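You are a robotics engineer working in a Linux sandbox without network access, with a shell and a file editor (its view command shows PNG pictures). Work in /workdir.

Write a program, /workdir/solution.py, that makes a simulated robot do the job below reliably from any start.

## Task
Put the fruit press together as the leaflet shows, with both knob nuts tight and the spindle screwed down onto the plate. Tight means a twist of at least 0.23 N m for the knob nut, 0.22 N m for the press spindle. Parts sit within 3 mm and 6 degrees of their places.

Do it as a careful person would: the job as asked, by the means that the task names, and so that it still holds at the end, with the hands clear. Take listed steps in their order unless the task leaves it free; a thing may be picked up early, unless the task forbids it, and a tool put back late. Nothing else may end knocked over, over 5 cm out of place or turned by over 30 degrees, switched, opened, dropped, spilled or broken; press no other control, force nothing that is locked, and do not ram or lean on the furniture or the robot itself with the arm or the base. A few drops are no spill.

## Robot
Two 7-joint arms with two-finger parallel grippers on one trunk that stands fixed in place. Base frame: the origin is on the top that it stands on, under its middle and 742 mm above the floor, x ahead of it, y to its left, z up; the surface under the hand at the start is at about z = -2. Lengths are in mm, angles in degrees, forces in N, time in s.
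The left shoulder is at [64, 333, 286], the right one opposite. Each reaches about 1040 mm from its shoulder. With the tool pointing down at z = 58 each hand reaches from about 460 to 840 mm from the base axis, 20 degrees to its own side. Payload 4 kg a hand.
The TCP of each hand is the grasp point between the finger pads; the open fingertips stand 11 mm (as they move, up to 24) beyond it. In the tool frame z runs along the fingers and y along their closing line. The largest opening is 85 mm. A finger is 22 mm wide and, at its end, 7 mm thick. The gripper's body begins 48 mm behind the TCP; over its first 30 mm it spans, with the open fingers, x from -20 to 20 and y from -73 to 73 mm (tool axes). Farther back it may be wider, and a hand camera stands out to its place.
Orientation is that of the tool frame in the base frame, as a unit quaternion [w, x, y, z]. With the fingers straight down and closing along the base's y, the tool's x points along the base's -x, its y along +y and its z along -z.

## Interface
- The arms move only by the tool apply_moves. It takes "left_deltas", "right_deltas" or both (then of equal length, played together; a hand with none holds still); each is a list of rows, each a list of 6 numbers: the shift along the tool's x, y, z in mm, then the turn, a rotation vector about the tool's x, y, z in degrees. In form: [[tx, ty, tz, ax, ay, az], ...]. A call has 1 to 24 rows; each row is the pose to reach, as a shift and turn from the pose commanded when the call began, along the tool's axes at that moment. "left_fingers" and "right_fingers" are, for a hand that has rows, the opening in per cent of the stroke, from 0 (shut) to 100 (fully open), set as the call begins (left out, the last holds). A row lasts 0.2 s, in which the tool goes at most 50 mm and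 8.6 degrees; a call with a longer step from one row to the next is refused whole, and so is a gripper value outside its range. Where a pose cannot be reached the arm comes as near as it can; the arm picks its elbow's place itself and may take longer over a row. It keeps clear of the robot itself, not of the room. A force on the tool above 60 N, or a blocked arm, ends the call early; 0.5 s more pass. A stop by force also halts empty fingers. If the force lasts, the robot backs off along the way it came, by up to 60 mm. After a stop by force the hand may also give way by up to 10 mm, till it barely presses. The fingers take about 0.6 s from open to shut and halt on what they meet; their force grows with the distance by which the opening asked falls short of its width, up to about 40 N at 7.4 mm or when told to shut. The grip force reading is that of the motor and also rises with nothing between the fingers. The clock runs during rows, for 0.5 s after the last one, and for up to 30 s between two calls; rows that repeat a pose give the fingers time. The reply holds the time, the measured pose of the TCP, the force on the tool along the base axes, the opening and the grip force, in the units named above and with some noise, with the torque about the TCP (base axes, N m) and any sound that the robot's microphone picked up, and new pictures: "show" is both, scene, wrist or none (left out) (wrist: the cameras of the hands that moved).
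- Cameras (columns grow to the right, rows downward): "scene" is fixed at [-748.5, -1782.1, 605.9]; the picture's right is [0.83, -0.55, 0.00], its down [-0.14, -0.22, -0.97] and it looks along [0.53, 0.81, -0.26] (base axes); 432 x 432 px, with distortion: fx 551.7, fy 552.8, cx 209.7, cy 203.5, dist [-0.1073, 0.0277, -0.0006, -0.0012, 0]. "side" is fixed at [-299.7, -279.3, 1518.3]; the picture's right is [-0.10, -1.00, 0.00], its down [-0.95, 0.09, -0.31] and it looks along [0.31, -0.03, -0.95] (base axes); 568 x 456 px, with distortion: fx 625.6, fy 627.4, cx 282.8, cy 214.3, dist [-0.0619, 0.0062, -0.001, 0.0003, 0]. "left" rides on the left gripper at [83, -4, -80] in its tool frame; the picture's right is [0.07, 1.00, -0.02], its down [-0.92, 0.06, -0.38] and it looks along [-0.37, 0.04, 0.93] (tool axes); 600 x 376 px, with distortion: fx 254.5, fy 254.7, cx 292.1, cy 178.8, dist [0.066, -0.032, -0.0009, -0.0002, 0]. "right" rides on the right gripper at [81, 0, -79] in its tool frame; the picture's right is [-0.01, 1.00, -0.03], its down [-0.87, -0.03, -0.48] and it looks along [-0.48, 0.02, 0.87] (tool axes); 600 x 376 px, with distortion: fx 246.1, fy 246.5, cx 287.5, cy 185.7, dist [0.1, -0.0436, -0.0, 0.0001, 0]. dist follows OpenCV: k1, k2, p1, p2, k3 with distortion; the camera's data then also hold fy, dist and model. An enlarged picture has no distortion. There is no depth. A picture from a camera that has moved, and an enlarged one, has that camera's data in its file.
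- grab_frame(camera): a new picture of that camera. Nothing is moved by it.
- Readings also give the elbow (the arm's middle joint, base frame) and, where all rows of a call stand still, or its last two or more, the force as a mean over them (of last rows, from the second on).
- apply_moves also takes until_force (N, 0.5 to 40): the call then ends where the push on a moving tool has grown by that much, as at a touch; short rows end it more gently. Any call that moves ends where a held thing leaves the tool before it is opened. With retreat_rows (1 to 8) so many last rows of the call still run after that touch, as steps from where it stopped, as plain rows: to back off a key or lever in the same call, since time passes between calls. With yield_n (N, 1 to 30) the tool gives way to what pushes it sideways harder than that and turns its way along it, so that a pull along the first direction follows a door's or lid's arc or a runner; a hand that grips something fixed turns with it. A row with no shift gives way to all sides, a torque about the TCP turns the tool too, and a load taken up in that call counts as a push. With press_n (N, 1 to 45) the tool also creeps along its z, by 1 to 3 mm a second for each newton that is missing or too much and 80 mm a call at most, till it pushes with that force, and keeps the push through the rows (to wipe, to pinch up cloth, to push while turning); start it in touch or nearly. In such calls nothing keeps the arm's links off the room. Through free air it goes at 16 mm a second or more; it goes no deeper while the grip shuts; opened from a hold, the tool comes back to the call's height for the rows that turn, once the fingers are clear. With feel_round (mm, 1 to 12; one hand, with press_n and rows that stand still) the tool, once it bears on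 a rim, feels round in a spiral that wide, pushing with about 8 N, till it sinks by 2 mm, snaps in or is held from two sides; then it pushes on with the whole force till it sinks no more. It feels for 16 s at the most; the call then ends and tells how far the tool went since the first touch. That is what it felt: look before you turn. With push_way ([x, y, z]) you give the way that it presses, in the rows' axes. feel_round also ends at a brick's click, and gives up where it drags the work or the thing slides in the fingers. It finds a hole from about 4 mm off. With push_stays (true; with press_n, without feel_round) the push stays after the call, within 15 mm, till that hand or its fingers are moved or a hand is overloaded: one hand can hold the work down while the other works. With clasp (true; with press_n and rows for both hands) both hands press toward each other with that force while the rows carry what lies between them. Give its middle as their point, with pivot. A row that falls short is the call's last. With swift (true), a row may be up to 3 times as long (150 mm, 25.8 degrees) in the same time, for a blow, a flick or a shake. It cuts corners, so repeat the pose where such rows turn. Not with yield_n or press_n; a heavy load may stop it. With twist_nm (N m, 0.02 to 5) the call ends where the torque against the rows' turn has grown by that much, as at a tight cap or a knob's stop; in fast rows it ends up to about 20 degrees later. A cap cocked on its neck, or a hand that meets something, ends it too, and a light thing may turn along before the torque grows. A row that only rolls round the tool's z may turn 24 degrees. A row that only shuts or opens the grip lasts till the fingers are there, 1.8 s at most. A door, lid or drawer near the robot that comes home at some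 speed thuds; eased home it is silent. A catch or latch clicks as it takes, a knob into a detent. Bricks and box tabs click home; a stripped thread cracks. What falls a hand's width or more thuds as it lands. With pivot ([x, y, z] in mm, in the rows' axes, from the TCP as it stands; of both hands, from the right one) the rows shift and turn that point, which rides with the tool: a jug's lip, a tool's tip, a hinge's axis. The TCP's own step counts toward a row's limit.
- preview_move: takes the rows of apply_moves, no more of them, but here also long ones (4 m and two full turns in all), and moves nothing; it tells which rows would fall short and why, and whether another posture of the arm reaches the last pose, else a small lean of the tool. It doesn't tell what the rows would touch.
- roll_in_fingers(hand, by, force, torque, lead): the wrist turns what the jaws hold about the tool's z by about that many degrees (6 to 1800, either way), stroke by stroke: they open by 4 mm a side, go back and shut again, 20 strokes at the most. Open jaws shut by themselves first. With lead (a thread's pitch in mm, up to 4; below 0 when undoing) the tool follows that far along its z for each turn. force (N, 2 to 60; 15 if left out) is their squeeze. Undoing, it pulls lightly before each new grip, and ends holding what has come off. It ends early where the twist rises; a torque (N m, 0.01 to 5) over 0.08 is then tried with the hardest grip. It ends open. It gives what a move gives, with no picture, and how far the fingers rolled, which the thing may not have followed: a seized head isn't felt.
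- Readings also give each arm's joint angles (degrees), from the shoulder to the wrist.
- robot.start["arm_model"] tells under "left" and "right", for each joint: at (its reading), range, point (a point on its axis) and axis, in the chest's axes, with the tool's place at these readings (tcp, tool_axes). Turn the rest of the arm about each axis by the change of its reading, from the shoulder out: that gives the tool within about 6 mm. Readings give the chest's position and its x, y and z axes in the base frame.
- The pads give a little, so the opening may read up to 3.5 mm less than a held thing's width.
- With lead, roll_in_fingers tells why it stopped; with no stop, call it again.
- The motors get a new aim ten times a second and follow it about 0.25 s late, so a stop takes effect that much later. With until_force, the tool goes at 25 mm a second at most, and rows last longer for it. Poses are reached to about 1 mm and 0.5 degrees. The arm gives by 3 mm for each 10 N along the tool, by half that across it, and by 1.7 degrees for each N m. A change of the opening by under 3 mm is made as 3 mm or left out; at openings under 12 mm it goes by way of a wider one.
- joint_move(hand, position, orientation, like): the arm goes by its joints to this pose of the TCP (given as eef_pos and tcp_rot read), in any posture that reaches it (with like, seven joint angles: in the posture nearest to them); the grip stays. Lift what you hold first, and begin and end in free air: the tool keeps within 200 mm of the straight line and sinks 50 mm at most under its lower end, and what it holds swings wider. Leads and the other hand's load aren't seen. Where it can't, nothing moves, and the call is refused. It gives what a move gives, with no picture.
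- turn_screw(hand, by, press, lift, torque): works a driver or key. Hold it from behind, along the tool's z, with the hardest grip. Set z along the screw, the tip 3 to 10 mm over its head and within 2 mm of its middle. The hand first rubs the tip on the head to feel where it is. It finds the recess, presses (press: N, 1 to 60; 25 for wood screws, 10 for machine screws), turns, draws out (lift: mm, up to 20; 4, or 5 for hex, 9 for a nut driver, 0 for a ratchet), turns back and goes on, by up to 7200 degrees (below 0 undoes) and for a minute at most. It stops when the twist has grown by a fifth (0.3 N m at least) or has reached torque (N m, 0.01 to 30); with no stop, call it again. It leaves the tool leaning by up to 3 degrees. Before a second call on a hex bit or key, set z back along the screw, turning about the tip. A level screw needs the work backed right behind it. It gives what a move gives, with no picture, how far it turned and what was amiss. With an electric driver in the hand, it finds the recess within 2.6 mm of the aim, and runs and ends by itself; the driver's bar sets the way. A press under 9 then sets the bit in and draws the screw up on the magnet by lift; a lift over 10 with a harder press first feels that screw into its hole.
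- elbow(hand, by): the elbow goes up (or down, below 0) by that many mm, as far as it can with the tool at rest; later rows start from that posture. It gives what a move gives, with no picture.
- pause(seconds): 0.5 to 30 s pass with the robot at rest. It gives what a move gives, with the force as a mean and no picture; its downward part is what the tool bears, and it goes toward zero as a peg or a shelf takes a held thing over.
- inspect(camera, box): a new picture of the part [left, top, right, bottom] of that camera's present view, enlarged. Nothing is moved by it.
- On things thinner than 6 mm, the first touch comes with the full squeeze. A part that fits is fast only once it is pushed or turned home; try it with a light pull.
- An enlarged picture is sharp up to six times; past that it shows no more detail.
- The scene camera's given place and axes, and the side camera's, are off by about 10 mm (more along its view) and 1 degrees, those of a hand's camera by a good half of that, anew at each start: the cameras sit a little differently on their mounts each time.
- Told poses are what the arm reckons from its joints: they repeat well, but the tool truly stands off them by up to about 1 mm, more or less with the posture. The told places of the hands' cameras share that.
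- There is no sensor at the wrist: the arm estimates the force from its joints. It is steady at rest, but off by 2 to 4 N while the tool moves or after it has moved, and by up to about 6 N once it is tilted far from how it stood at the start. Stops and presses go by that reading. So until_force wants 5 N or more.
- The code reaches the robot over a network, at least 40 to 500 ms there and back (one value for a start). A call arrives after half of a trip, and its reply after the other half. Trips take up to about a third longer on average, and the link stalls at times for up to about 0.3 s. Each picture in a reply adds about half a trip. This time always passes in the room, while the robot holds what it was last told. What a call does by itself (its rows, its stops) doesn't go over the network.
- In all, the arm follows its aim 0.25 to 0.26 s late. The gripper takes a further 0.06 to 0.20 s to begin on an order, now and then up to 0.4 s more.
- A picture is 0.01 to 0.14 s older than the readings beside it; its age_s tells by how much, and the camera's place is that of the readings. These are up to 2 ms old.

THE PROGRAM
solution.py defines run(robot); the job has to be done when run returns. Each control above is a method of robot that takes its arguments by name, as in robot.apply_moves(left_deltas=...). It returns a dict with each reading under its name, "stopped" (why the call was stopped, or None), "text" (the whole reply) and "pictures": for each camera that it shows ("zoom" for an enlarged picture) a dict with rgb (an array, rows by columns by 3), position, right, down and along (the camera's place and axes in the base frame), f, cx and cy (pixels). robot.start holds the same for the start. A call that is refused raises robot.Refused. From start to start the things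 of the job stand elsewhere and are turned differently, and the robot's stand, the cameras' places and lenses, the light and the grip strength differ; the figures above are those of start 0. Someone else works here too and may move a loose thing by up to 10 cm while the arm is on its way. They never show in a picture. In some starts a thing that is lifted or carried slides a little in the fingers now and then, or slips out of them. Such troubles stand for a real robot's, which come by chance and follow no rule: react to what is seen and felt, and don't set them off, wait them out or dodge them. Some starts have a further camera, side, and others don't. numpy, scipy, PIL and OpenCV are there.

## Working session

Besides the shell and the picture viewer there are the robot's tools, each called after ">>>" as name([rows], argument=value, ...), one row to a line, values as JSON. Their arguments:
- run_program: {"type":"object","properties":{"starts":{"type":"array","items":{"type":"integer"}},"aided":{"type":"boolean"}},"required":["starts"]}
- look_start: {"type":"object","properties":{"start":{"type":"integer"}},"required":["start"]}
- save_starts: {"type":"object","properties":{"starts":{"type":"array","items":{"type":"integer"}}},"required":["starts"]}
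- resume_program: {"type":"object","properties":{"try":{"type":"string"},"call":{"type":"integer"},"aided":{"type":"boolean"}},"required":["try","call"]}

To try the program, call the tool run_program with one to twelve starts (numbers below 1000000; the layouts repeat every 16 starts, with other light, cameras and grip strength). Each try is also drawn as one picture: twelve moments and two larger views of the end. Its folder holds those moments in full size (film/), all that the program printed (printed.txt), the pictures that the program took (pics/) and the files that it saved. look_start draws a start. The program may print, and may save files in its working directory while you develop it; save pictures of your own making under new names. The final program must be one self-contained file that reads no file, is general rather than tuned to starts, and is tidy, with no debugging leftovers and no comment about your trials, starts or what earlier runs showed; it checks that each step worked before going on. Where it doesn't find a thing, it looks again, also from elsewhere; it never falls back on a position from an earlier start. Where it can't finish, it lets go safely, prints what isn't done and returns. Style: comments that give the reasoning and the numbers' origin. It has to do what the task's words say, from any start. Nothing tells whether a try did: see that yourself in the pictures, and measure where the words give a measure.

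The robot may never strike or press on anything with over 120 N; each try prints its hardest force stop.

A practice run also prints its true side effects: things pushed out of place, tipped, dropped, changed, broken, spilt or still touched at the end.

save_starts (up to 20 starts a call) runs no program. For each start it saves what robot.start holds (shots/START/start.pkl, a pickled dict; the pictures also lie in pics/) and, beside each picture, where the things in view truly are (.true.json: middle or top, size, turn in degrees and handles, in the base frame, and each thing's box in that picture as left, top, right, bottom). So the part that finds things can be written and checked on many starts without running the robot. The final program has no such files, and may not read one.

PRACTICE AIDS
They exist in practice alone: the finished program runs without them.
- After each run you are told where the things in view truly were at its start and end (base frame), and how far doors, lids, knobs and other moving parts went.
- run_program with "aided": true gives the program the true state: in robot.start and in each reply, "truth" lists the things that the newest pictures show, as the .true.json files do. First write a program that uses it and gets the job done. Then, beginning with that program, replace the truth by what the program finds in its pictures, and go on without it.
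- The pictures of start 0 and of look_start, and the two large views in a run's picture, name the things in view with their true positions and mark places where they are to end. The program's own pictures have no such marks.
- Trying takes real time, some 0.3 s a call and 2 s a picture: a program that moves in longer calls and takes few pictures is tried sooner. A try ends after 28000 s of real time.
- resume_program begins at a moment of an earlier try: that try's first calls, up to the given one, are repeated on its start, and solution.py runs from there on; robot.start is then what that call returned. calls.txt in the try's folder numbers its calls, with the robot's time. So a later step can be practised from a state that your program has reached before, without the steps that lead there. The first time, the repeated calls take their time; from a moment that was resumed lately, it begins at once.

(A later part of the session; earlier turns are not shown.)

```bash
cd /workdir && cat src/60_things.py src/70_arm.py
```

```text
# ------------------------------------------------------------------------------ the things
# All sizes were measured on the kit with the hand cameras. The whole kit is larger or smaller
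# by one common factor, `scale`. A thing's frame lies in the middle of its foot.

Grip = namedtuple("Grip", "pose width opening cost")


def box(x, y, length, width, bottom, top):
    return x, y, length / 2, width / 2, 0, bottom, top


def drum(x, y, radius, bottom, top):
    return x, y, 0, 0, radius, bottom, top


class Thing:
    """Something on the table. `blocks` enclose it; `pattern` is its outline from far above."""

    name, blocks, pattern = "", (), None
    symmetry = 1  # how many turns about its axis look alike; 0 for a round thing
    sag = 0.3  # by how many degrees it may droop across the pads
    swivel = 1.5  # by how many degrees it may swing between them
    rise = 25  # by how much it must be lifted to come free of its place
    play = 2.0  # by how much it may miss its counterpart and still slide in

    def __init__(self, pose, scale=1.0):
        self.pose, self.scale = pose, scale
        self.stood = pose  # where it was last picked up

    def outline(self, eye):
        """What an eye at this point of the thing's own frame sees of it."""
        return self.pattern

    def at(self, x=0.0, y=0.0, z=0.0, yaw=0.0):
        return self.pose @ upright(self.scale * np.array([x, y, z]), yaw)

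    @property
    def height(self):
        return self.scale * max(block[6] for block in self.blocks)

    @property
    def radius(self):
        return self.scale * max(np.hypot(abs(x) + a, abs(y) + b) + r for x, y, a, b, r, _, _ in self.blocks)

    def distance(self, points, solid_below=True):
        """From points to its surface. To a hand that comes from above, all under it is solid."""
        blocks = np.array(self.blocks, float)
        p = self.pose.inverse()(points)[..., None, :] / self.scale
        off = np.abs(p[..., :2] - blocks[:, :2]) - blocks[:, 2:4]
        side = np.linalg.norm(np.maximum(off, 0), axis=-1) + np.minimum(off.max(-1), 0) - blocks[:, 4]
        under = -np.inf if solid_below else blocks[:, 5] - p[..., 2]
        return self.scale * np.maximum(np.maximum(side, under), p[..., 2] - blocks[:, 6]).min(-1)

    def rims(self):
        """Points round the upper and lower edges of its blocks, in its own frame."""
        around = np.array([heading(a)[:2] for a in np.arange(0, 360, 22.5)])
        square = around / np.abs(around).max(1, keepdims=True)
        return self.scale * np.array([(*p, z) for x, y, a, b, r, bottom, top in self.blocks
                                      for p in (x, y) + square * (a, b) + around * r for z in (bottom, top)])

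    def pinch(self, tip, yaw, tilt, width, spare, cost=0.0):
        """A grip on `width` with the middle of the fingertips at `tip`, from `spare` mm wider."""
        axes, width = hand_axes(yaw, tilt), width * self.scale
        return Grip(Pose(self.scale * np.array(tip) - fingertip(width) * axes[:, 2], axes),
                    width, width + spare, cost + abs(tilt) / 12)


def slanted(depth, yaw, tilt):
    """The way from a point between the pads to the fingertips `depth` beyond it."""
    return depth * hand_axes(yaw, tilt)[:, 2]


class Press(Thing):
    """The base with its pan and posts; x points from the spout to the notch in the rim."""

    name = "press base"
    BOARD, FLOOR, RIM, SHOULDER, STUD = 20.7, 26, 45.1, 166, 201  # heights
    POSTS = (-103.4, 103.4)
    blocks = [box(7, 0, 193, 250, 0, BOARD), drum(0, 0, 80, 0, FLOOR), box(-95, 0, 34, 24, 0, 40),
              *[drum(0, y, r, 0, top) for y in POSTS for r, top in ((14, 29), (8, 166), (4, 201))]]
    board = np.vstack([rectangle((7, 0, BOARD), 193, 249.7, WARM, step=6),
                       *[arc((7.4 + x, y, 21.2), 5.5, -WARM, count=8) for x in (-81, 81) for y in (-108.7, 108.7)]])
    pattern = np.vstack([board, arc(RIM * UP, 79.8, -WARM, count=80), rectangle((-92, 0, 29), 25, 16, -WARM),
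                         *[arc((0, y, z), r, RED, count=12) for y in POSTS for z, r in ((29, 14), (166, 8))]])

    def outline(self, eye):
        parts = [self.board, arc(self.RIM * UP, 79.75, ANY, 90, 140), arc(self.RIM * UP, 79.75, ANY, -90, 140)]
        for y in self.POSTS:
            parts += [rod((0, y, 40), (0, y, 161), 7.9, eye, RED, 5), rod((0, y, 174), (0, y, 198), 3.9, eye, ANY)]
        return np.vstack(parts)


class Stud(Thing):
    """The threaded end of a post; its frame lies in the middle of its top face."""

    name, symmetry = "post's stud", 0
    blocks = [drum(0, 0, 4, -10, 0)]

    def outline(self, eye):
        return np.vstack([arc(0 * UP, 3.0, ANY, count=24), rod(-9 * UP, -2 * UP, 4.0, eye, ANY, 1)])


class Ring(Thing):
    """The stave ring; x points to its blue tab."""

    name = "stave ring"
    TOP, SLOTS = 23, 52
    blocks = [drum(0, 0, 74, 0, TOP), box(85, 0, 22, 22, 15, TOP)]
    face = np.vstack([arc(TOP * UP, 74, BRIGHT, 180, 335, 60),
                      arc(TOP * UP, 41, DARK, 0, 140, 15), arc(TOP * UP, 41, DARK, 180, 140, 15),
                      line((8, -35, TOP), (8, 35, TOP), BRIGHT), line((-8, 35, TOP), (-8, -35, TOP), BRIGHT),
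                      *[rectangle(52 * heading(a) + 23 * UP, 9.9, 25.3, DARK, a, 4) for a in range(0, 360, 45)]])
    pattern = np.vstack([face, rectangle((85, 0, TOP), 22, 22, -WARM, step=1.5)])

    def outline(self, eye):
        return self.face

    def grips(self):
        """By the bar across its middle. The bar runs from post to post, and so the hand must
        lean or stand off the middle for its camera to pass."""
        return [self.pinch(slanted(9, yaw, tilt) + (0, y, 16), yaw, tilt, 16, 10, abs(y) / 20)
                for yaw in (90, -90) for tilt in range(-20, 26, 5) for y in (0, -6, 6, -12, 12)]


def stave_section(thickness, z):
    """Flat on the inside, and outside an arc round the basket's middle."""
    bow = [(thickness - 4.5 - 2.5 * (y / 17) ** 2, y, z) for y in (-17, -8.5, 0, 8.5, 17)]
    return np.array([(-4.5, -17, z), *bow, (-4.5, 17, z)])


class Stave(Thing):
    """A stave; x points to its curved outer side, and its frame lies under the tenon."""

    name, rise, play = "stave", 30, 0.7
    TENON, SHOULDER, TOP = 18, 83, 118
    blocks = [box(0, 0, 9, 24, 0, TENON), box(3.3, 0, 15.6, 34, TENON, SHOULDER), box(1, 0, 11, 34, SHOULDER, TOP)]
    pattern = polygon(stave_section(6.5, TOP), WARM)

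    def outline(self, eye):
        body = [stave_section(*level) for level in ((15.6, 18), (15.6, 83), (11, 83), (11, 108), (6.5, 118))]
        tenon = np.array([(-4.5, -12, 0), (4.5, -12, 0), (4.5, 12, 0), (-4.5, 12, 0)])
        tip = solid([tenon, tenon + UP], eye, WARM)
        return np.vstack([solid(body, eye, WARM, 1.5), tip[tip[:, 2] == 0]])

    def grips(self):
        """By the faces of its upper end, or, where no neighbour is in the way, by its edges."""
        return [self.pinch(slanted(12, yaw, tilt) + (1, 0, 103), yaw, tilt, width, 10, cost)
                for yaw, width, cost in ((90, 11, 0), (-90, 11, 0), (0, 34, 0.5), (180, 34, 0.5))
                for tilt in range(-48, 49, 8)]


class Rack(Thing):
    name, symmetry = "stave rack", 2
    SEATS = [(27.7 * side, y, 4, 90 - 90 * side) for side in (-1, 1) for y in (-75, -25, 25, 75)]
    blocks = [box(0, 0, 100, 210, 0, 22)]
    pattern = np.vstack([rectangle(22 * UP, 100, 210, DARK, step=5),
                         *[moved(Stave.pattern, upright(seat[:3], seat[3])) for seat in SEATS]])


class Hoop(Thing):
    name, symmetry, sag = "iron hoop", 0, 3.0
    INNER, OUTER, TOP, BEVEL = 59.0, 62.15, 22.2, 1.5
    blocks = [drum(0, 0, OUTER, 0, TOP)]
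    # From afar and aslant, the thin wall looks like a band some 10 mm wide.
    pattern = np.vstack([arc(11 * UP, 66, DARK, count=60), arc(11 * UP, 55.5, BRIGHT, count=60)])

    def distance(self, points, solid_below=True):
        inside = self.scale * self.INNER - np.linalg.norm(self.pose.inverse()(points)[..., :2], axis=-1)
        return np.maximum(super().distance(points, solid_below), inside)

    def outline(self, eye):
        near, away = bearing(eye), np.hypot(eye[0], eye[1])
        outer, inner = (2 * np.degrees(np.arccos(min(0.99, r / max(away, 1)))) for r in (self.OUTER, self.INNER))
        return np.vstack([arc(z * UP, r, cue, middle, 0.92 * span, int(span / 5)) for z, r, cue, middle, span in (
            (0, self.OUTER, DARK, near, outer), (self.TOP, self.OUTER, DARK, near + 180, 360 - outer),
            (self.TOP - self.BEVEL, self.INNER, BRIGHT, near, inner),
            (self.BEVEL, self.INNER, BRIGHT, near + 180, 360 - inner))])

    def grips(self):
        """By the upper 9 mm of its wall, so that the rest can pass over the staves' bevels."""
        return [self.pinch(60.65 * heading(a) + 13 * UP, a + side, tilt, 3, 16, abs(tilt) / 5)
                for a in range(0, 360, 20) for side in (90, -90) for tilt in (0, -12, 12)]


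class Plate(Thing):
    name, symmetry = "pressing plate", 0
    TOP = 103
    blocks = [drum(0, 0, 44, 0, 14), drum(0, 0, 13, 14, TOP)]
    pattern = np.vstack([arc(14 * UP, 44, WARM, count=50), arc(TOP * UP, 13, YELLOW, count=30)])

    def outline(self, eye):
        return np.vstack([arc(13.5 * UP, 43.8, ANY, count=50), arc(102.5 * UP, 13, ANY),
                          rod(30 * UP, 98 * UP, 13, eye, ANY)])

    def grips(self):
        return [self.pinch(slanted(11, yaw, tilt) + 91 * UP, yaw, tilt, 26, 14)
                for yaw in range(0, 360, 20) for tilt in range(-30, 31, 10)]


class Beam(Thing):
    name, symmetry, play = "cross beam", 2, 1.2
    TOP, BUSH = 24, 32
    blocks = [box(0, 0, 36, 244, 0, TOP), drum(0, 0, 14, TOP, BUSH)]
    pattern = np.vstack([rectangle(TOP * UP, 36, 244, RED, step=5), arc(BUSH * UP, 14, YELLOW, count=20)])

    def outline(self, eye):
        return np.vstack([rectangle(self.TOP * UP, 35.6, 243.6, ANY, step=4), arc(self.BUSH * UP, 14.1, ANY),
                          arc(self.BUSH * UP, 9.6, ANY, count=24),
                          *[arc((0, y, self.TOP), 4.65, ANY, count=16) for y in Press.POSTS]])

    def grips(self):
        return [self.pinch(slanted(8, yaw, tilt) + (0, y, 14), yaw, tilt, 36, 14, abs(y) / 20)
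                for yaw in (90, -90) for tilt in range(-30, 31, 10) for y in (0, -30, 30, -55, 55)]


class Nut(Thing):
    name, symmetry, play = "knob nut", 0, 1.2
    TOP = 18
    LEAD_IN, PITCH = 3.2, 1.3  # how far it drops onto its stud unturned, and then with each turn
    DUCK = 0  # by how much the open fingers must rise to turn back round it
    blocks = [drum(0, 0, 17, 0, TOP)]
    pattern = np.vstack([arc(14 * UP, 16.5, DARK, count=30), arc(TOP * UP, 9, WARM, count=30)])

    def outline(self, eye):
        return np.vstack([arc(self.TOP * UP, 9.05, BRIGHT + WARM / 2), arc(self.TOP * UP, 4.26, ANY, count=18)])

    def grips(self):
        return [self.pinch(slanted(6, yaw, tilt) + (10 + abs(tilt) / 7) * UP, yaw, tilt, 33, 14)
                for yaw in range(0, 360, 20) for tilt in range(-40, 51, 10)]


class Spindle(Thing):
    """The press spindle; x runs along its handle."""

    name, symmetry, rise, play = "press spindle", 2, 48, 2.5
    sag = swivel = 0  # it hangs plumb, which is truer than what its short hub can show
    HANDLE, TOP = 84, 96
    LEAD_IN, PITCH, DUCK = 10, 7.6, 30
    blocks = [drum(0, 0, 7, 0, 72), drum(0, 0, 12, 72, TOP), box(0, 0, 110, 16, 76, 92)]
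    pattern = np.vstack([rectangle((34, 0, 86), 42, 16, YELLOW), rectangle((-34, 0, 86), 42, 16, YELLOW),
                         arc(TOP * UP, 12, -WARM, count=30)])

    def outline(self, eye):
        """Hub and handle only; the handle hides the shaft from a hand that holds it."""
        parts = [arc(self.TOP * UP, 11.25, ANY)]
        for side in (-1, 1):
            parts += [rod((24 * side, 0, self.HANDLE), (50 * side, 0, self.HANDLE), 8, eye, ANY, 2),
                      moved(arc(0 * UP, 7, ANY, 180 * (side * eye[0] < 0), 120, 10),
                            Pose((54.5 * side, 0, self.HANDLE), turn(y=90)))]
        return np.vstack(parts)

    def grips(self):
        """By the hub, with the handle passing between the pads."""
        return [self.pinch(slanted(11, yaw, tilt) + self.HANDLE * UP, yaw, tilt, 24, 14)
                for yaw in (0, 180) for tilt in range(-32, 33, 8)]


class Block(Thing):
    """The block in which the spindle stands, its tip 6 above the table."""

    name, symmetry = "spindle's block", 4
    blocks = [box(0, 0, 80, 80, 0, 42)]
    pattern = np.vstack([rectangle(42 * UP, 80, 80, WARM, step=5), arc(102 * UP, 12, -WARM, count=30)])


class Leaflet(Thing):
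    """The leaflet's stand, a tent whose front rises from x = -100 to the ridge at x = 0."""

    name = "leaflet"
    blocks = [box(0, 0, 215 * (1 - z / 290), 460, 0, z + 32) for z in range(0, 280, 32)]
    pattern = np.vstack([line((-100, 215, 0), (-100, -215, 0), BRIGHT, 6),
                         *[line((x + 12 * g, 218 * g, 2.76 * (x + 100)), (x - 12 * g, 218 * g, 2.76 * (x + 100)), BRIGHT, 2)
                           for x in (-88, -64, -40) for g in (-1, 1)]])


class Pole(Thing):
    """The robot's camera pole with its foot and bracket; it leans backward."""

    blocks = [drum(0, 0, 60, 0, 20), drum(0, 0, 48, 0, 80), box(-20, 0, 170, 60, 0, 135), box(-120, 0, 260, 50, 0, 1500)]


class Column(Thing):
    """An arm's foot, up to its shoulder."""

    blocks = [box(0, 0, 106, 106, 0, 10), drum(0, 0, 50, 0, 340)]


class ParkedArm(Thing):
    blocks = [drum(0, 0, 65, 0, 1500)]


# ------------------------------------------------------------------------------ the arms

class Arm:
    """One arm, always used with its elbow up, in the plane of shoulder and wrist."""

    UPPER, FORE, HAND = 420.8, 314.3, 309.5  # between the joints' points in arm_model

    def __init__(self, robot, name):
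        self.robot, self.name, self.side = robot, name, 1 if name == "left" else -1
        self.foot = np.array(robot.start["arm_model"][name]["point"][0]) * (1, 1, 0)
        self.shoulder = self.foot + 286 * UP
        self.mount, self.parked = Pose(), False
        self.load = self.grip = self.hold = None  # what it carries, how, and where in the tool's frame
        self.read(robot.start)
        self.aim = self.pose  # rows count from the pose last commanded
        self.first = View(robot.start["pictures"][name], self.mount, self.pose)

    def read(self, reply):
        w, x, y, z = reply[self.name + "_tcp_rot"]
        self.pose = Pose(reply[self.name + "_eef_pos"], Rotation.from_quat([x, y, z, w]).as_matrix())
        self.opening = reply[self.name + "_opening"]
        self.angles = np.array(reply[self.name + "_joint angles"])
        self.force, self.torque = np.array(reply[self.name + "_ft_force"]), np.array(reply[self.name + "_torque"])
        if self.load:
            self.load.pose = self.pose @ self.hold

    def note(self, reply, aim):
        """Takes in the reply to a move toward `aim`. Returns why it stopped early, or None."""
        self.read(reply)
        self.aim = aim if aim and not reply["stopped"] else self.pose
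        if self.load and ("left the tool" in reply["text"] or self.opening < self.grip.width - 7):
            load, self.load = self.load, None
            load.pose = upright((*load.pose.p[:2], load.stood.p[2]), load.pose.yaw)
            raise Trouble(f"the {load.name} slipped out of the fingers")
        return reply["stopped"]

    # Kinematics. The right arm is the left one's mirror image.

    def joints(self, pose):
        """The joint angles for a pose, or None where the arm is too short."""
        wrist = pose.p - self.HAND * pose.R[:, 2] - self.shoulder
        bend = (wrist @ wrist - self.UPPER ** 2 - self.FORE ** 2) / (2 * self.UPPER * self.FORE)
        if abs(bend) > 1:
            return None
        bend = np.arccos(bend)
        lift = np.arctan2(np.hypot(wrist[0], wrist[1]), wrist[2]) - np.arctan2(
            self.FORE * np.sin(bend), self.UPPER + self.FORE * np.cos(bend))
        rest = (turn(z=bearing(wrist)) @ turn(y=np.degrees(lift + bend))).T @ pose.R
        angles = np.degrees([-np.arctan2(wrist[1], wrist[0]), lift, 0, bend, np.arctan2(rest[1, 2], rest[0, 2]),
                             np.arccos(np.clip(rest[2, 2], -1, 1)), np.arctan2(-rest[2, 1], rest[2, 0])])
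        angles[::2] *= self.side
        return angles

    def links(self, angles):
        """The elbow, the wrist and the tool's pose at these joint angles."""
        swing, twist, roll, spin = angles[::2] * self.side
        upper = turn(z=-swing) @ turn(y=angles[1])
        fore = upper @ turn(z=twist) @ turn(y=angles[3])
        tool = fore @ turn(z=roll) @ turn(y=angles[5]) @ turn(z=spin + 180)
        elbow = self.shoulder + self.UPPER * upper[:, 2]
        wrist = elbow + self.FORE * fore[:, 2]
        return elbow, wrist, Pose(wrist + self.HAND * tool[:, 2], tool)

    def strain(self, pose):
        """Grows toward the joints' ends and toward a straight elbow or wrist; infinite there."""
        q = self.joints(pose)
        if q is None:
            return np.inf
        room = np.array([150 - abs(q[0]), q[3] - 14, 144 - q[3], 115 - abs(q[4]), q[5] - 8, 115 - q[5], 168 - abs(q[6])])
        return np.inf if room.min() <= 0 else (12 / (room + 3)).sum()

    def spheres(self, pose, opening):
        """Hand and forearm at a pose, as centres and radii."""
        elbow, wrist, _ = self.links(self.joints(pose))
        hand, forearm = np.vstack([finger_spheres(round(opening)), PALM]), np.array(beads(wrist, elbow, 50))
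        return np.vstack([pose(hand[:, :3]), forearm[:, :3]]), np.r_[hand[:, 3], forearm[:, 3]]

    # Moves

    def rows(self, poses):
        """Poses as rows from the aim; their turns run on smoothly past half a turn."""
        rows, last = [], np.zeros(3)
        for pose in poses:
            step = self.aim.inverse() @ pose
            vector = turn_vector(step.R)
            last = min((vector + whole * unit(vector) for whole in (0, -360, 360)), key=lambda v: np.linalg.norm(v - last))
            rows.append(np.r_[step.p, last].tolist())
        return rows

    def way(self, goal, step=45.0, start=None):
        """A straight way in steps that keep under the rows' limits."""
        start = start or self.aim
        change = start.inverse() @ goal
        vector = turn_vector(change.R)
        rolls = np.abs(np.r_[change.p, vector[:2]]).max() < 1e-6
        count = 1 + int(max(np.linalg.norm(change.p) / step, np.linalg.norm(vector) / (23 if rolls else 8)))
        return [start @ Pose(change.p * share, turn(*vector * share)) for share in np.arange(1, count + 1) / count]

    def follow(self, poses, opening=None, **options):
        """Plays poses as rows. Returns why the robot stopped early, or None."""
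        if opening is not None:
            options[self.name + "_fingers"] = float(np.clip(100 * opening / STROKE, 0, 100))
        for first in range(0, len(poses), 24):
            part = poses[first:first + 24]
            reply = self.robot.apply_moves(**{self.name + "_deltas": self.rows(part)}, **options)
            if self.note(reply, None if "press_n" in options else part[-1]):
                return reply["stopped"]
        return None

    def roll(self, angle, step, pitch=0.0, **options):
        """Turns about the tool's own axis, following a thread of that pitch."""
        angles = np.linspace(0, angle, 1 + int(np.ceil(abs(angle) / step)))[1:]
        return self.follow([self.aim @ upright(pitch * a / 360 * UP, a) for a in angles], **options)

    def go(self, goal, step=45.0, **options):
        """A straight move through free air."""
        stopped = self.follow(self.way(goal, step) + [goal], **options)
        if not stopped and np.linalg.norm(self.pose.p - goal.p) > 2.5:
            self.aim = self.pose  # a stop or a press has left the robot's aim off its pose
            stopped = self.follow(self.way(goal, step) + [goal], **options)
        if stopped or np.linalg.norm(self.pose.p - goal.p) > 4:
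            self.aim = self.pose
            raise Trouble(f"the {self.name} hand did not arrive ({stopped or 'out of reach'})")

    def trim(self, goal, within=0.4):
        """Takes out what friction in the joints has left of the way to a goal. Tiny moves
        stick, but coming down again from a little higher repeats the same error."""
        point = self.hold.p if self.load else np.zeros(3)
        for _ in range(5):
            miss, skew = goal(point) - self.pose(point), turn_vector(goal.R @ self.pose.R.T)[2]
            if np.linalg.norm(miss[:2]) < within and abs(skew) < within:
                break
            aim = self.aim.shifted(0.7 * miss).spun(0.7 * skew)
            self.follow([aim.raised(z) for z in (5, 8, 5.3, 2.7, 0, 0)])

    def set_fingers(self, opening):
        self.follow([self.aim] * 4, opening)

    def shut(self, thing, grip):
        """The pads give, so the opening may read up to 3.5 mm under the width."""
        self.set_fingers(0)
        if not -4.5 < self.opening - grip.width < 2.5:
            raise Trouble(f"the fingers shut to {self.opening} mm, which doesn't suit the {thing.name}")

    def swing(self, goal):
        """Moves joint by joint, which unlike rows doesn't let the elbow drift aside. Arcs of
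        at most 80 degrees keep within the 200 mm from the straight line that are allowed."""
        start, end = self.angles, self.joints(goal)
        stages = [(self.links(q)[2], q) for q in np.linspace(start, end, 2 + int(abs(end[0] - start[0]) / 80))[1:-1]]
        for pose, angles in stages + [(goal, end)]:
            x, y, z, w = Rotation.from_matrix(pose.R).as_quat()
            stopped = self.note(self.robot.joint_move(hand=self.name, position=pose.p.tolist(),
                                                      orientation=[w, x, y, z], like=angles.tolist()), pose)
            if stopped:
                raise Trouble(f"the {self.name} arm was stopped ({stopped})")

    def station(self, azimuth, spin=0.0, reach=312.0, z=400.0, tilt=0.0):
        """A lookout high over the table. At 312 mm the upper arm stands upright."""
        return Pose(self.foot + reach * heading(azimuth) + z * UP, hand_axes(azimuth + spin, tilt))

    def facing(self, point, distance, yaw, slant=0.0):
        """The pose from which the camera looks down on a point, 15 degrees off the tool's
        axis: that is near the picture's middle, yet clear of the fingers."""
        axes, eye = hand_axes(yaw, 15 + slant), self.first.tool.inverse()(self.first.eye.p)
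        return Pose(point - axes @ (eye + distance * turn(y=-15)[:, 2]), axes)

    def park(self):
        """Stands up like a candle, which leaves the whole table to the other arm."""
        if not self.parked:
            self.swing(self.links(np.array([0, 0, 0, 20.0, 0, 30, 0]))[2])
            self.parked = True

    def unpark(self):
        if self.parked:
            self.swing(self.station(0))
            self.parked = False

    # Pictures

    def calibrate(self, views):
        """Finds how the camera truly sits on the hand, and corrects the views."""
        def adopt(mount):
            self.mount = mount
            for view in views + [self.first]:
                view.eye = view.told @ mount
        adopt(calibrate(views)[0])
        adopt(self.mount.shifted(-self.first.told.R.T @ self.first.tool.R @ fingertip_offset(views)))

    def look(self):
        return View(self.robot.grab_frame(camera=self.name)["pictures"][self.name], self.mount, self.pose)

    def zoom(self, points, margin):
        """An enlarged picture of points and `margin` mm around them."""
        around = np.vstack([points + margin * heading(a) for a in range(0, 360, 45)])
        pixels = self.first.project((self.first.tool @ self.pose.inverse())(around))
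        low = np.clip(pixels.min(0), 0, self.first.size - 50)
        high = np.clip(pixels.max(0), low + 50, self.first.size)
        reply = self.robot.inspect(camera=self.name, box=np.r_[low, high].tolist())
        return View(reply["pictures"]["zoom"], self.mount, self.pose)


def look_from(stations):
    """Moves arms together, each to its pose in `stations`, and returns a view from each."""
    ways = {arm: arm.way(pose) for arm, pose in stations.items()}
    count = max(map(len, ways.values())) + 2  # the picture may be older than the readings
    rows = {arm.name + "_deltas": arm.rows(way + way[-1:] * (count - len(way))) for arm, way in ways.items()}
    reply = next(iter(stations)).robot.apply_moves(show="wrist", **rows)
    for arm, pose in stations.items():
        arm.note(reply, pose)
    return {arm: View(reply["pictures"][arm.name], arm.mount, arm.pose) for arm in stations}
```

```bash
cd /workdir && cat src/80_bench.py dev/tail.py dev/x.py ed.py
```

```text
# ------------------------------------------------------------------------------ the bench

class Bench:
    """What stands where, how to see it, and how to get a hand there."""

    SEEN = 0.42  # chance edges support up to a third of an outline, its own ones over half

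    def __init__(self, robot):
        self.robot = robot
        self.arms = [Arm(robot, "left"), Arm(robot, "right")]
        self.things, self.spread = [], []  # all that is known; the places where the kit was laid out
        self.table, self.scale = 0.0, 1.0

    # Finding things

    def sweep(self, azimuths, spins, nod=True):
        """Views all round from one lookout for each arm. Nodding gives them other slants."""
        turning = {arm: -arm.side if arm.angles[6] > 0 else arm.side for arm in azimuths}
        for arm, azimuth in azimuths.items():
            arm.swing(arm.station(azimuth, spins[0] * turning[arm]))
        shots = []
        for spin in spins:
            for shape in ((), (380, 400, -20), (240, 370, 25), ()) if nod and spin == 0 else ((),):
                shots.append(look_from({arm: arm.station(azimuth, spin * turning[arm], *shape)
                                        for arm, azimuth in azimuths.items()}))
        return shots

    def survey(self):
        """Looks over the table, calibrates both cameras and finds the scale and the press."""
        self.things = [Pole(Pose())]
        left, right = sorted(self.arms, key=lambda arm: arm.name)
        for arm in self.arms:
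            arm.unpark()
        look_from({arm: arm.aim.raised(max(0, 330 - arm.pose.p[2])) for arm in self.arms})
        spins = (140, 70, 0, -70, -140)
        shots = self.sweep({right: 0, left: -55}, spins) + self.sweep({left: 0, right: 55}, spins)
        for arm in self.arms:
            arm.calibrate([shot[arm] for shot in shots])
        views = [view for shot in shots for view in shot.values()]
        press = Press(Chart(views, (0, -650), (750, 650)).seek(Press.pattern, -4, 0.96, range(0, 360, 3))[0][1], 0.96)
        # The arm next to the press does most of the work, and the kit lies all round it.
        self.arms.sort(key=lambda arm: np.linalg.norm(press.pose.p - arm.foot))
        main, helper = self.arms
        helper.swing(helper.station(0, -helper.side * helper.angles[6]))
        helper.park()
        views += [shot[main] for shot in self.sweep({main: 55 * main.side}, (100, 0, -100), nod=False)]
        self.chart = Chart(views, (-160, -950), (900, 950))
        self.gauge(views)
        self.press = self.find(Press)

    def gauge(self, views):
        """The table's height and the kit's scale, from the white ring, which shows best."""
        disc = np.vstack([arc(0 * UP, 74, BRIGHT, count=80), arc(0 * UP, 41, DARK, count=50)])
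        _, top, scale = max(((*self.chart.seek(disc, z, scale, [0])[0], scale) for z in np.arange(9.0, 36, 4)
                             for scale in np.arange(0.88, 1.09, 0.025)), key=lambda found: found[0])
        _, pose = self.chart.seek(Ring.pattern, top.p[2] - Ring.TOP * scale, scale, range(0, 360, 6))[0]
        near = sorted((view for view in views if view.contains(view.project(pose.p), 20)),
                      key=lambda view: np.linalg.norm(view.eye.p - pose.p))[:14]
        x, _ = settle(lambda x, view: moved(Ring.face, pose @ upright(x[:3], x[3]), scale + x[4]),
                      near, (3, 3, 3, 3, 0.02), 8, 0.6)
        self.table, self.scale = pose.p[2] + x[2], scale + x[4]

    def vacant(self, points, *without):
        """Whether points are away from the middles of all things known so far."""
        return np.all([np.linalg.norm((points - thing.pose.p)[..., :2], axis=-1) > 28
                       for thing in self.things if thing not in without], axis=0)

    def find(self, kind, where=None, lift=0.0):
        """Adds the best match of a kind in the survey."""
        yaws = np.arange(0, 360 / kind.symmetry, 3) if kind.symmetry else [0]
        _, pose = self.chart.seek(kind.pattern, self.table + lift * self.scale, self.scale, yaws, 1, where or self.vacant)[0]
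        self.things.append(kind(pose, self.scale))
        return self.things[-1]

    def find_leaflet(self):
        """It stands behind the press and faces it, and it has a size of its own."""
        def behind(points):
            p = self.press.pose.inverse()(points)
            return (np.abs(p[..., 0] - 300) < 110) & (np.abs(p[..., 1]) < 250)
        yaws = self.press.pose.yaw + np.arange(-24, 25, 2)
        _, pose, size = max(((*self.chart.seek(Leaflet.pattern, self.table, size, yaws, 1, behind)[0], size)
                             for size in (0.94, 0.98, 1.02)), key=lambda found: found[0])
        self.things.append(Leaflet(pose, size))

    def visible(self, arm, view, thing):
        """The samples of a thing's outline that neither the fingers nor other things hide."""
        eye = view.eye.p
        outline = moved(thing.outline(thing.pose.inverse()(eye) / thing.scale), thing.pose, thing.scale)
        sight, spheres = outline[:, :3] - eye, finger_spheres(round(arm.opening))
        centres = view.tool(spheres[:, :3]) - eye
        share = np.clip(sight @ centres.T / (sight ** 2).sum(1, keepdims=True), 0, 1)
        shown = (np.linalg.norm(share[..., None] * sight[:, None] - centres, axis=-1) > spheres[:, 3]).all(1)
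        along = outline[:, None, :3] - unit(sight)[:, None] * np.arange(4, 170, 4)[:, None]
        for other in self.things:
            if other is not thing and other.distance(thing.pose.p) < 200:
                hit = (other.distance(along, solid_below=False) < -0.5) & (along[..., 2] < eye[2])
                shown &= ~hit.any(1)
        return outline[shown & view.contains(view.project(outline[:, :3]), 4)]

    def measure(self, arm, thing, spread, reach, frame=None):
        """Fits a thing's outline to a close picture, with leeway `spread` (mm and degrees)
        along and about the axes of `frame`. Returns its pose and the share of it that is seen."""
        frame = frame or thing.pose
        view = arm.zoom(thing.pose(thing.rims()), reach + 3)
        outline = self.visible(arm, view, thing)
        if len(outline) < 15:
            return thing.pose, 0.0

        def change(x):
            return frame @ Pose(x[:3], turn(*x[3:])) @ frame.inverse()
        x, (support,) = settle(lambda x, _: moved(outline, change(x)), [view], spread, reach)
        return change(x) @ thing.pose, weakest(view, moved(outline, change(x)), support)

    def confirm(self, arm, thing, reach=3.0):
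        """Updates a standing thing's pose from a close picture; False if it isn't there."""
        spread = (reach / 2, reach / 2, 0.5, 0, 0, reach / 2 if thing.symmetry else 0)
        pose, seen = self.measure(arm, thing, spread, reach)
        if seen > self.SEEN:
            thing.pose = pose
        return seen > self.SEEN

    def confirm_hold(self, arm):
        """Updates where the load sits in the fingers, which leave it free only in their own
        plane. If it isn't where it was, it may have slid, so a wider search follows."""
        thing, pads = arm.load, arm.pose @ Pose((0, 0, fingertip(arm.opening) - 10))
        for spread, reach in (((1.5, 1, 1, thing.sag, thing.swivel, 0.5), 4), ((4, 1, 5, thing.sag, 4, 0.5), 12)):
            pose, seen = self.measure(arm, thing, spread, reach, pads)
            if seen > self.SEEN:
                arm.hold, thing.pose = arm.pose.inverse() @ pose, pose
                return True
        return False

    def pinpoint(self, thing, stance):
        """Updates a round thing's place from two opposite sides, so that what is left of the
        camera's error cancels; False if it isn't seen. stance(yaw) gives the hand's pose."""
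        arm = self.arms[0]
        costs = np.array([self.effort(arm, stance(yaw), STROKE, 0, self.obstacles(arm)) for yaw in range(0, 360, 15)])
        costs = costs[:12] + costs[12:]
        if costs.min() == np.inf:
            raise Trouble(f"the hand can't look at the {thing.name} from two sides")
        sights = {}
        for pose, sign in sorted(((stance(15 * costs.argmin() + 90 + 90 * sign), sign) for sign in (-1, 1)),
                                 key=lambda side: abs(arm.joints(side[0])[6] - arm.angles[6])):
            self.travel(arm, pose, STROKE)
            view = arm.zoom(thing.pose(thing.rims()), 10)
            sights[view] = self.visible(arm, view, thing), sign
        if min(len(outline) for outline, _ in sights.values()) < 15:
            return False

        def trace(x, view):
            outline, sign = sights[view]
            return moved(outline, Pose(x[:3] + sign * np.r_[x[3:], 0]))
        x, supports = settle(trace, list(sights), (2, 2, 2, 0.4, 0.4), 5)
        seen = np.mean([weakest(view, trace(x, view), support) for view, support in zip(sights, supports)])
        if seen > self.SEEN:
            thing.pose = thing.pose.shifted(x[:3])
        return seen > self.SEEN

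    def lookouts(self, arm, point, distance=360):
        """The easiest pose from which to look down on a point, and the easiest on another side."""
        obstacles = self.obstacles(arm)
        poses = [(self.effort(arm, pose, STROKE, 0, obstacles) + abs(slant) / 5, pose)
                 for yaw, slant in product(range(0, 360, 20), range(-45, 31, 15))
                 for pose in [arm.facing(point, distance, yaw, slant)]]
        poses = [pose for cost, pose in sorted(poses, key=lambda option: option[0]) if cost < np.inf]
        return poses[:1] + [pose for pose in poses if abs(wrap(pose.yaw - poses[0].yaw)) > 75][:1]

    def spot(self, arm, thing):
        """Searches the hand camera's present picture for a thing, and checks the best matches
        in close pictures. A holder and all that stands in it may have moved as one."""
        view = arm.look()
        middle = view.eye.p + view.eye.R[:, 2] * (self.table - view.eye.p[2]) / view.eye.R[2, 2]
        chart = Chart([view], middle - 330, middle + 330)
        groups = [([other for other in self.things if holder.distance(other.pose.p) < 0], range(-48, 49, 4))
                  for holder in self.things if isinstance(holder, (Rack, Block)) and holder.distance(thing.pose.p) < 0]
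        groups.append(([thing], np.arange(0, 360 / thing.symmetry, 4) if thing.symmetry else [0]))
        for group, yaws in groups:
            was, origin = [member.pose for member in group], Pose(group[0].pose.p).inverse()
            pattern = np.vstack([moved(member.pattern, origin @ member.pose, member.scale) for member in group])
            for score, pose in chart.seek(pattern, self.table, 1.0, yaws, 2, lambda points: self.vacant(points, *group)):
                for member, old in zip(group, was):
                    member.pose = pose @ origin @ old
                if score > 0.1 and self.confirm(arm, thing, 8):
                    return True
            for member, old in zip(group, was):
                member.pose = old
        return False

    def refind(self, arm, thing):
        """Looks for a thing from above its last place, then from above the rest of the kit."""
        searched = []
        for point in sorted([thing.pose.p, *self.spread], key=lambda p: np.linalg.norm(p - thing.pose.p)):
            if all(np.linalg.norm(point - other) > 150 for other in searched):
                for pose in self.lookouts(arm, point)[:1 if searched else 2]:
                    self.travel(arm, pose, STROKE)
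                    if self.spot(arm, thing):
                        return
                searched.append(point)
                arm = self.arms[0]
        raise Trouble(f"the {thing.name} is nowhere to be seen")

    # Keeping clear

    def obstacles(self, arm, *without):
        robot = [(Column if other is arm else ParkedArm)(Pose(other.foot)) for other in self.arms]
        return [thing for thing in self.things if thing is not arm.load and thing not in without] + robot

    def gaps(self, arm, pose, opening, obstacles):
        """How far hand, forearm and load would be from each obstacle, and last from the table."""
        centres, radii = arm.spheres(pose, opening)
        if arm.load:
            rims = (pose @ arm.hold)(arm.load.rims())
            centres, radii = np.vstack([centres, rims]), np.r_[radii, np.zeros(len(rims))]
        low = centres[:, 2] - radii
        gaps = []
        for thing in obstacles:
            near = (low < thing.pose.p[2] + thing.height + 40) & (
                np.linalg.norm((centres - thing.pose.p)[:, :2], axis=1) < radii + thing.radius + 40)
            gaps.append((thing.distance(centres[near]) - radii[near]).min() if near.any() else 40)
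        return np.minimum(gaps + [low.min() - self.table], 40)

    def effort(self, arm, pose, opening, rise, obstacles):
        """How awkward it is to come down on a pose from `rise` above; infinite if impossible."""
        strain = max(arm.strain(pose), arm.strain(pose.raised(rise)))
        if strain == np.inf:
            return strain
        gaps = self.gaps(arm, pose, opening, obstacles)
        return np.inf if gaps.min() < 1 else strain + (20 / gaps[:-1] - 0.5).sum()

    def travel(self, arm, goal, opening=None):
        """Up, across and down to a goal in free air, on the lowest way that stays clear."""
        for other in self.arms:
            if other is not arm and not other.parked:
                self.travel(other, other.station(0))
                other.park()
        arm.unpark()
        obstacles = self.obstacles(arm)

        def lifted(pose, height, pull):
            """The pose at that height, drawn toward the lookout circle till the arm can hold it."""
            home = arm.station(bearing(pose.p - arm.foot), z=pose.p[2]).p - pose.p
            for share in np.linspace(pull, 1, 20):
                higher = pose.shifted(share * home).raised(max(0, height - pose.p[2]))
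                if arm.strain(higher) < max(2.5, arm.strain(pose) + 0.1):
                    break
            return higher

        def room(poses, opening):
            if any(arm.joints(pose) is None for pose in poses):
                return -np.inf
            return min(self.gaps(arm, pose, opening, obstacles).min() for pose in poses)

        # 170 mm passes over the crate, the funnel and whatever else isn't charted. The swing
        # across is less exact than the straight legs, so it keeps 25 mm off.
        hang = arm.pose.p[2] - arm.load.pose.p[2] if arm.load else 24
        before, after = arm.opening, arm.opening if opening is None else opening
        ends, best = np.minimum([room([arm.aim], before), room([goal], after)], 20) - 1, (-np.inf,)
        for pull, extra in product((0, 0.5, 1), range(0, 181, 30)):
            first, last = (lifted(pose, self.table + 170 + hang + extra, pull) for pose in (arm.aim, goal))
            if room([first, last], before) == -np.inf:
                continue
            a, b = arm.joints(first) + arm.angles - arm.joints(arm.aim), arm.joints(last)
            across = [arm.links(q)[2] for q in np.linspace(a, b, 2 + int(np.abs((b - a) * (3, 3, 3, 3, 1, 1, 1)).max() / 6))]
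            gaps = np.array([room(arm.way(first, 20), before), room(arm.way(goal, 20, last), after), room(across, before)])
            lack = np.minimum(gaps - np.r_[ends, 25], 0).sum()
            if (gaps > np.r_[np.minimum(ends, 0), 8]).all() and lack > best[0]:
                best = lack, first, last
            if lack == 0:
                break
        if best[0] == -np.inf:
            raise Trouble(f"the {arm.name} hand has no clear way")
        _, first, last = best
        if np.linalg.norm(first.p - arm.aim.p) > 1:
            arm.go(first, 30)
        arm.swing(last)
        arm.go(goal, 14, opening=opening)  # slow enough for a force stop to end under 120 N
# ---- dev harness
import pickle,time,os,traceback
np.set_printoptions(suppress=True,precision=2,linewidth=200)
_LOG=open('log.txt','w');_N=[0];_CL=[0,0]
def log(*a):print(f'[{_CL[1]} {_CL[0]:.0f}s]',*a,file=_LOG,flush=True)
_print=print
def print(*a,**k):
    if 'file' in k:return _print(*a,**k)
    log('P',*a);_print(*a,**k)
class _Robot:
    def __init__(s,r):s.r=r;s.start=r.start;s.Refused=r.Refused
    def __getstate__(s):return {}
    def __setstate__(s,d):pass
    def __getattr__(s,n):
        if n.startswith('__'):raise AttributeError(n)
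        def f(**k):
            try:r=getattr(s.r,n)(**k)
            except s.Refused as e:log('  REFUSED',n,e);raise
            _CL[0]=r.get('clock',_CL[0]);_CL[1]+=1
            if r.get('truth'):_TR[:]=r['truth']
            h=k.get('hand') or ('left' if 'left_deltas' in k else 'right')
            if n not in('inspect','grab_frame','preview_move'):
                rows=k.get(h+'_deltas');o={a:(round(b,1) if isinstance(b,float) else b) for a,b in k.items() if a not in('left_deltas','right_deltas','hand','position','orientation','like')}
                t=[l for l in r['text'].split('\n') if l and not l.startswith(('left_','right_','chest','clock','left joints','right joints'))]
                log('   ',n[:5],h[0],(len(rows),np.round(rows[-1],1).tolist()) if rows else '',o or '','->',r[h+'_eef_pos'],'F',r[h+'_ft_force'],'Tz',r[h+'_torque'][2],'op',r[h+'_opening'],r[h+'_grip_force'],'q3',r[h+'_joint angles'][2],'q7',r[h+'_joint angles'][6],r['stopped'] or '',t or '')
            return r
        return f
_TR=[];_LAST={}
_settle=settle
def settle(trace,views,*a,**k):
    x,sup=_settle(trace,views,*a,**k);_LAST.update(x=x,sup=sup[0],o=trace(x,views[0]),v=views[0],all=[(v,trace(x,v),u) for v,u in zip(views,sup)]);return x,sup
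_measure=Bench.measure
def _m(self,arm,thing,spread,reach,frame=None,**k):
    _LAST.clear();p0=thing.pose;pose,seen=_measure(self,arm,thing,spread,reach,frame,**k);_N[0]+=1
    if _LAST:
        v=_LAST['v'];im=v.rgb[:,:,::-1].copy()
        for p,u in zip(v.project(_LAST['o'][:,:3]),_LAST['sup']):
            if abs(p).max()<5000:cv2.circle(im,tuple(np.round(p*16).astype(int).tolist()),16,(0,255,0) if u>0 else (0,0,255),-1,cv2.LINE_AA,4)
        cv2.putText(im,f'{_N[0]} {seen:.2f}',(5,22),0,0.7,(0,255,255),2);cv2.imwrite(f'f{_N[0]:03d}.jpg',im)
        rgb=v.rgb;v.rgb=cv2.imencode('.jpg',rgb[:,:,::-1],[1,97,cv2.IMWRITE_JPEG_SAMPLING_FACTOR,cv2.IMWRITE_JPEG_SAMPLING_FACTOR_444])[1]
        with open('fits.pkl','ab') as f:_dump(dict(n=_N[0],view=v,things=self.things,thing=thing,opening=arm.opening,spread=spread,reach=reach,frame=frame,held=arm.load is thing,pose=pose,seen=seen,truth=list(_TR)),f)
        v.rgb=rgb
    log('  fit',_N[0],thing.name,'HELD' if arm.load is thing else '',f'{seen:.2f}',len(_LAST.get('o',[])),'x',_LAST.get('x'),'at',pose.p,f'yaw {pose.yaw:.1f} lean {pose.lean:.1f}')
    return pose,seen
Bench.measure=_m
class _P(pickle.Pickler):
    def persistent_id(s,o):
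        if isinstance(o,type) and globals().get(o.__name__) is o and o.__module__==Pose.__module__:return o.__name__
        if isinstance(o,_Robot):return '_R'
        if isinstance(o,Chart):return '_NONE'
class _U(pickle.Unpickler):
    def persistent_load(s,n):return globals()[n]
_NONE=None
def _dump(o,f):_P(f).dump(o)
def checkpoint(job,name):
    log('CHECKPOINT',name,_CL[1])
    with open(f'ck_{name}.pkl','wb') as f:_dump(job,f)
def restore(path):
    job=_U(open(path,'rb')).load()
    for a in job.arms:a.read(_R.start)
    return job
_take=Job.take
def _t(self,thing,plan,*a,**k):
    g=plan.grip.pose;log('TAKE',thing.name,thing.pose.p,plan.arm.name,f'cost {plan.cost:.1f} grip',g.p,f'yaw {g.yaw:.0f} tilt {np.degrees(np.arcsin(g.R[2,0])):.0f}');return _take(self,thing,plan,*a,**k)
Job.take=_t
_pin=Bench.pinpoint
def _p(self,thing,stance):
    _LAST.clear();r=_pin(self,thing,stance);S=[]
    for v,o,u in _LAST.get('all',[]):
        _N[0]+=1;im=v.rgb[:,:,::-1].copy();S.append(weakest(v,o,u))
        for p,w in zip(v.project(o[:,:3]),u):
            if abs(p).max()<5000:cv2.circle(im,tuple(np.round(p*16).astype(int).tolist()),16,(0,255,0) if w>0 else (0,0,255),-1,cv2.LINE_AA,4)
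        cv2.putText(im,f'{_N[0]} {S[-1]:.2f}',(5,22),0,0.7,(0,255,255),2);cv2.imwrite(f'f{_N[0]:03d}.jpg',im)
        rgb=v.rgb;v.rgb=cv2.imencode('.jpg',rgb[:,:,::-1],[1,97,cv2.IMWRITE_JPEG_SAMPLING_FACTOR,cv2.IMWRITE_JPEG_SAMPLING_FACTOR_444])[1]
        with open('fits.pkl','ab') as f:_dump(dict(n=_N[0],view=v,things=self.things,thing=thing,opening=85,pin=True,held=False,pose=thing.pose,seen=S[-1],truth=list(_TR)),f)
        v.rgb=rgb
    log('  pin',_N[0],thing.name,np.array(S),'x',_LAST.get('x'),'at',thing.pose.p);return r
Bench.pinpoint=_p
_work=Job.work
def _w(self,name,step):
    checkpoint(self,name.split(' ',1)[1].replace(' ','') if name.startswith('the') else name.replace(' ',''));log('STEP',name);return _work(self,name,step)
Job.work=_w
def finish(job,first,last=99):
    steps=job.steps()[first:last]
    while steps and job.work(*steps[0]):del steps[0]
    job.recover();print('left',[n for n,_ in steps])
_run=run
def run(robot):
    global _R
    _R=_Robot(robot);t=time.time()
    try:(globals().get('main') or _run)(_R)
    except Exception:log(traceback.format_exc());_print(traceback.format_exc()[-600:])
    log('real',round(time.time()-t),'cpu',round(time.process_time()))
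def tr(robot,job,s):
    arm=job.arms[0];r=robot.grab_frame(camera=arm.name);c=job.ring.pose.p
    T=r['truth'];h=[t for t in T if t['name']=='iron hoop']
    st=sorted((round((bearing(np.array(t['centre'])-c)-job.ring.pose.yaw)%360/45)%8,round(np.linalg.norm((t['centre']-c)[:2])-55.3*job.scale),t['tilt']) for t in T if t['name']=='stave')
    print(s,h and ((h[0]['centre']-c-(88+11.1)*job.scale*UP).round(),h[0]['tilt']),' '.join(f'{a}:{b}/{t}' for a,b,t in st if t),arm.pose.p[2],arm.force,arm.torque)
def main(robot):
    job=restore('/workdir/runs/024_start2/ck_hoop.pkl');arm=job.arms[0];hoop=job.hoop
    R=hand_axes(job.ring.pose.yaw-90)
    p=Pose(job.ring.at(50,0,123).p+fingertip(0)*UP,R);job.travel(arm,p.raised(40),0);arm.go(p.raised(5));arm.follow([arm.aim]*10,press_n=6);print('tip on top',arm.pose.p-p.p,arm.force);arm.go(p.raised(40))
    place=Place(job.arms, job.ring.at(z=88), 35 * job.scale, job.ring, 26.5 * job.scale)
    plan=job.plans(hoop,place)[0];job.take(hoop,plan)
    ab=lambda h,a=0,r=0:plan.goal.raised(h).shifted(r*heading(a+job.ring.pose.yaw))@arm.hold.inverse()
    job.travel(arm,ab(60));job.confirm_hold(arm);arm.go(ab(38),6);arm.trim(ab(38));print('tip contact expected at',p.p[2])
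    for a,r in ((0,0),(0,2.5),(90,2.5),(180,2.5),(270,2.5)):
        arm.go(ab(36,a,r),6);tr(robot,job,f'above {a} {r}')
        arm.follow(arm.way(ab(19,a,r),2)+[ab(19,a,r)]*2);tr(robot,job,'  down');arm.zoom(hoop.pose(hoop.rims()),5)
        arm.go(ab(36,a,r),6)
def sub(f,a,b,n=1):
    f='/workdir/src/'+[x for x in __import__('os').listdir('/workdir/src') if x.startswith(str(f))][0] if isinstance(f,int) else f
    s=open(f).read();assert s.count(a)>=1,('missing',a);assert n!=1 or s.count(a)==1,('many',a);open(f,'w').write(s.replace(a,b))
def between(f,a,b,new):
    f='/workdir/src/'+[x for x in __import__('os').listdir('/workdir/src') if x.startswith(str(f))][0] if isinstance(f,int) else f
    s=open(f).read();assert s.count(a)==1,(s.count(a),a);i=s.index(a);j=s.index(b,i+len(a)) if b else len(s);open(f,'w').write(s[:i]+new+s[j:])
```

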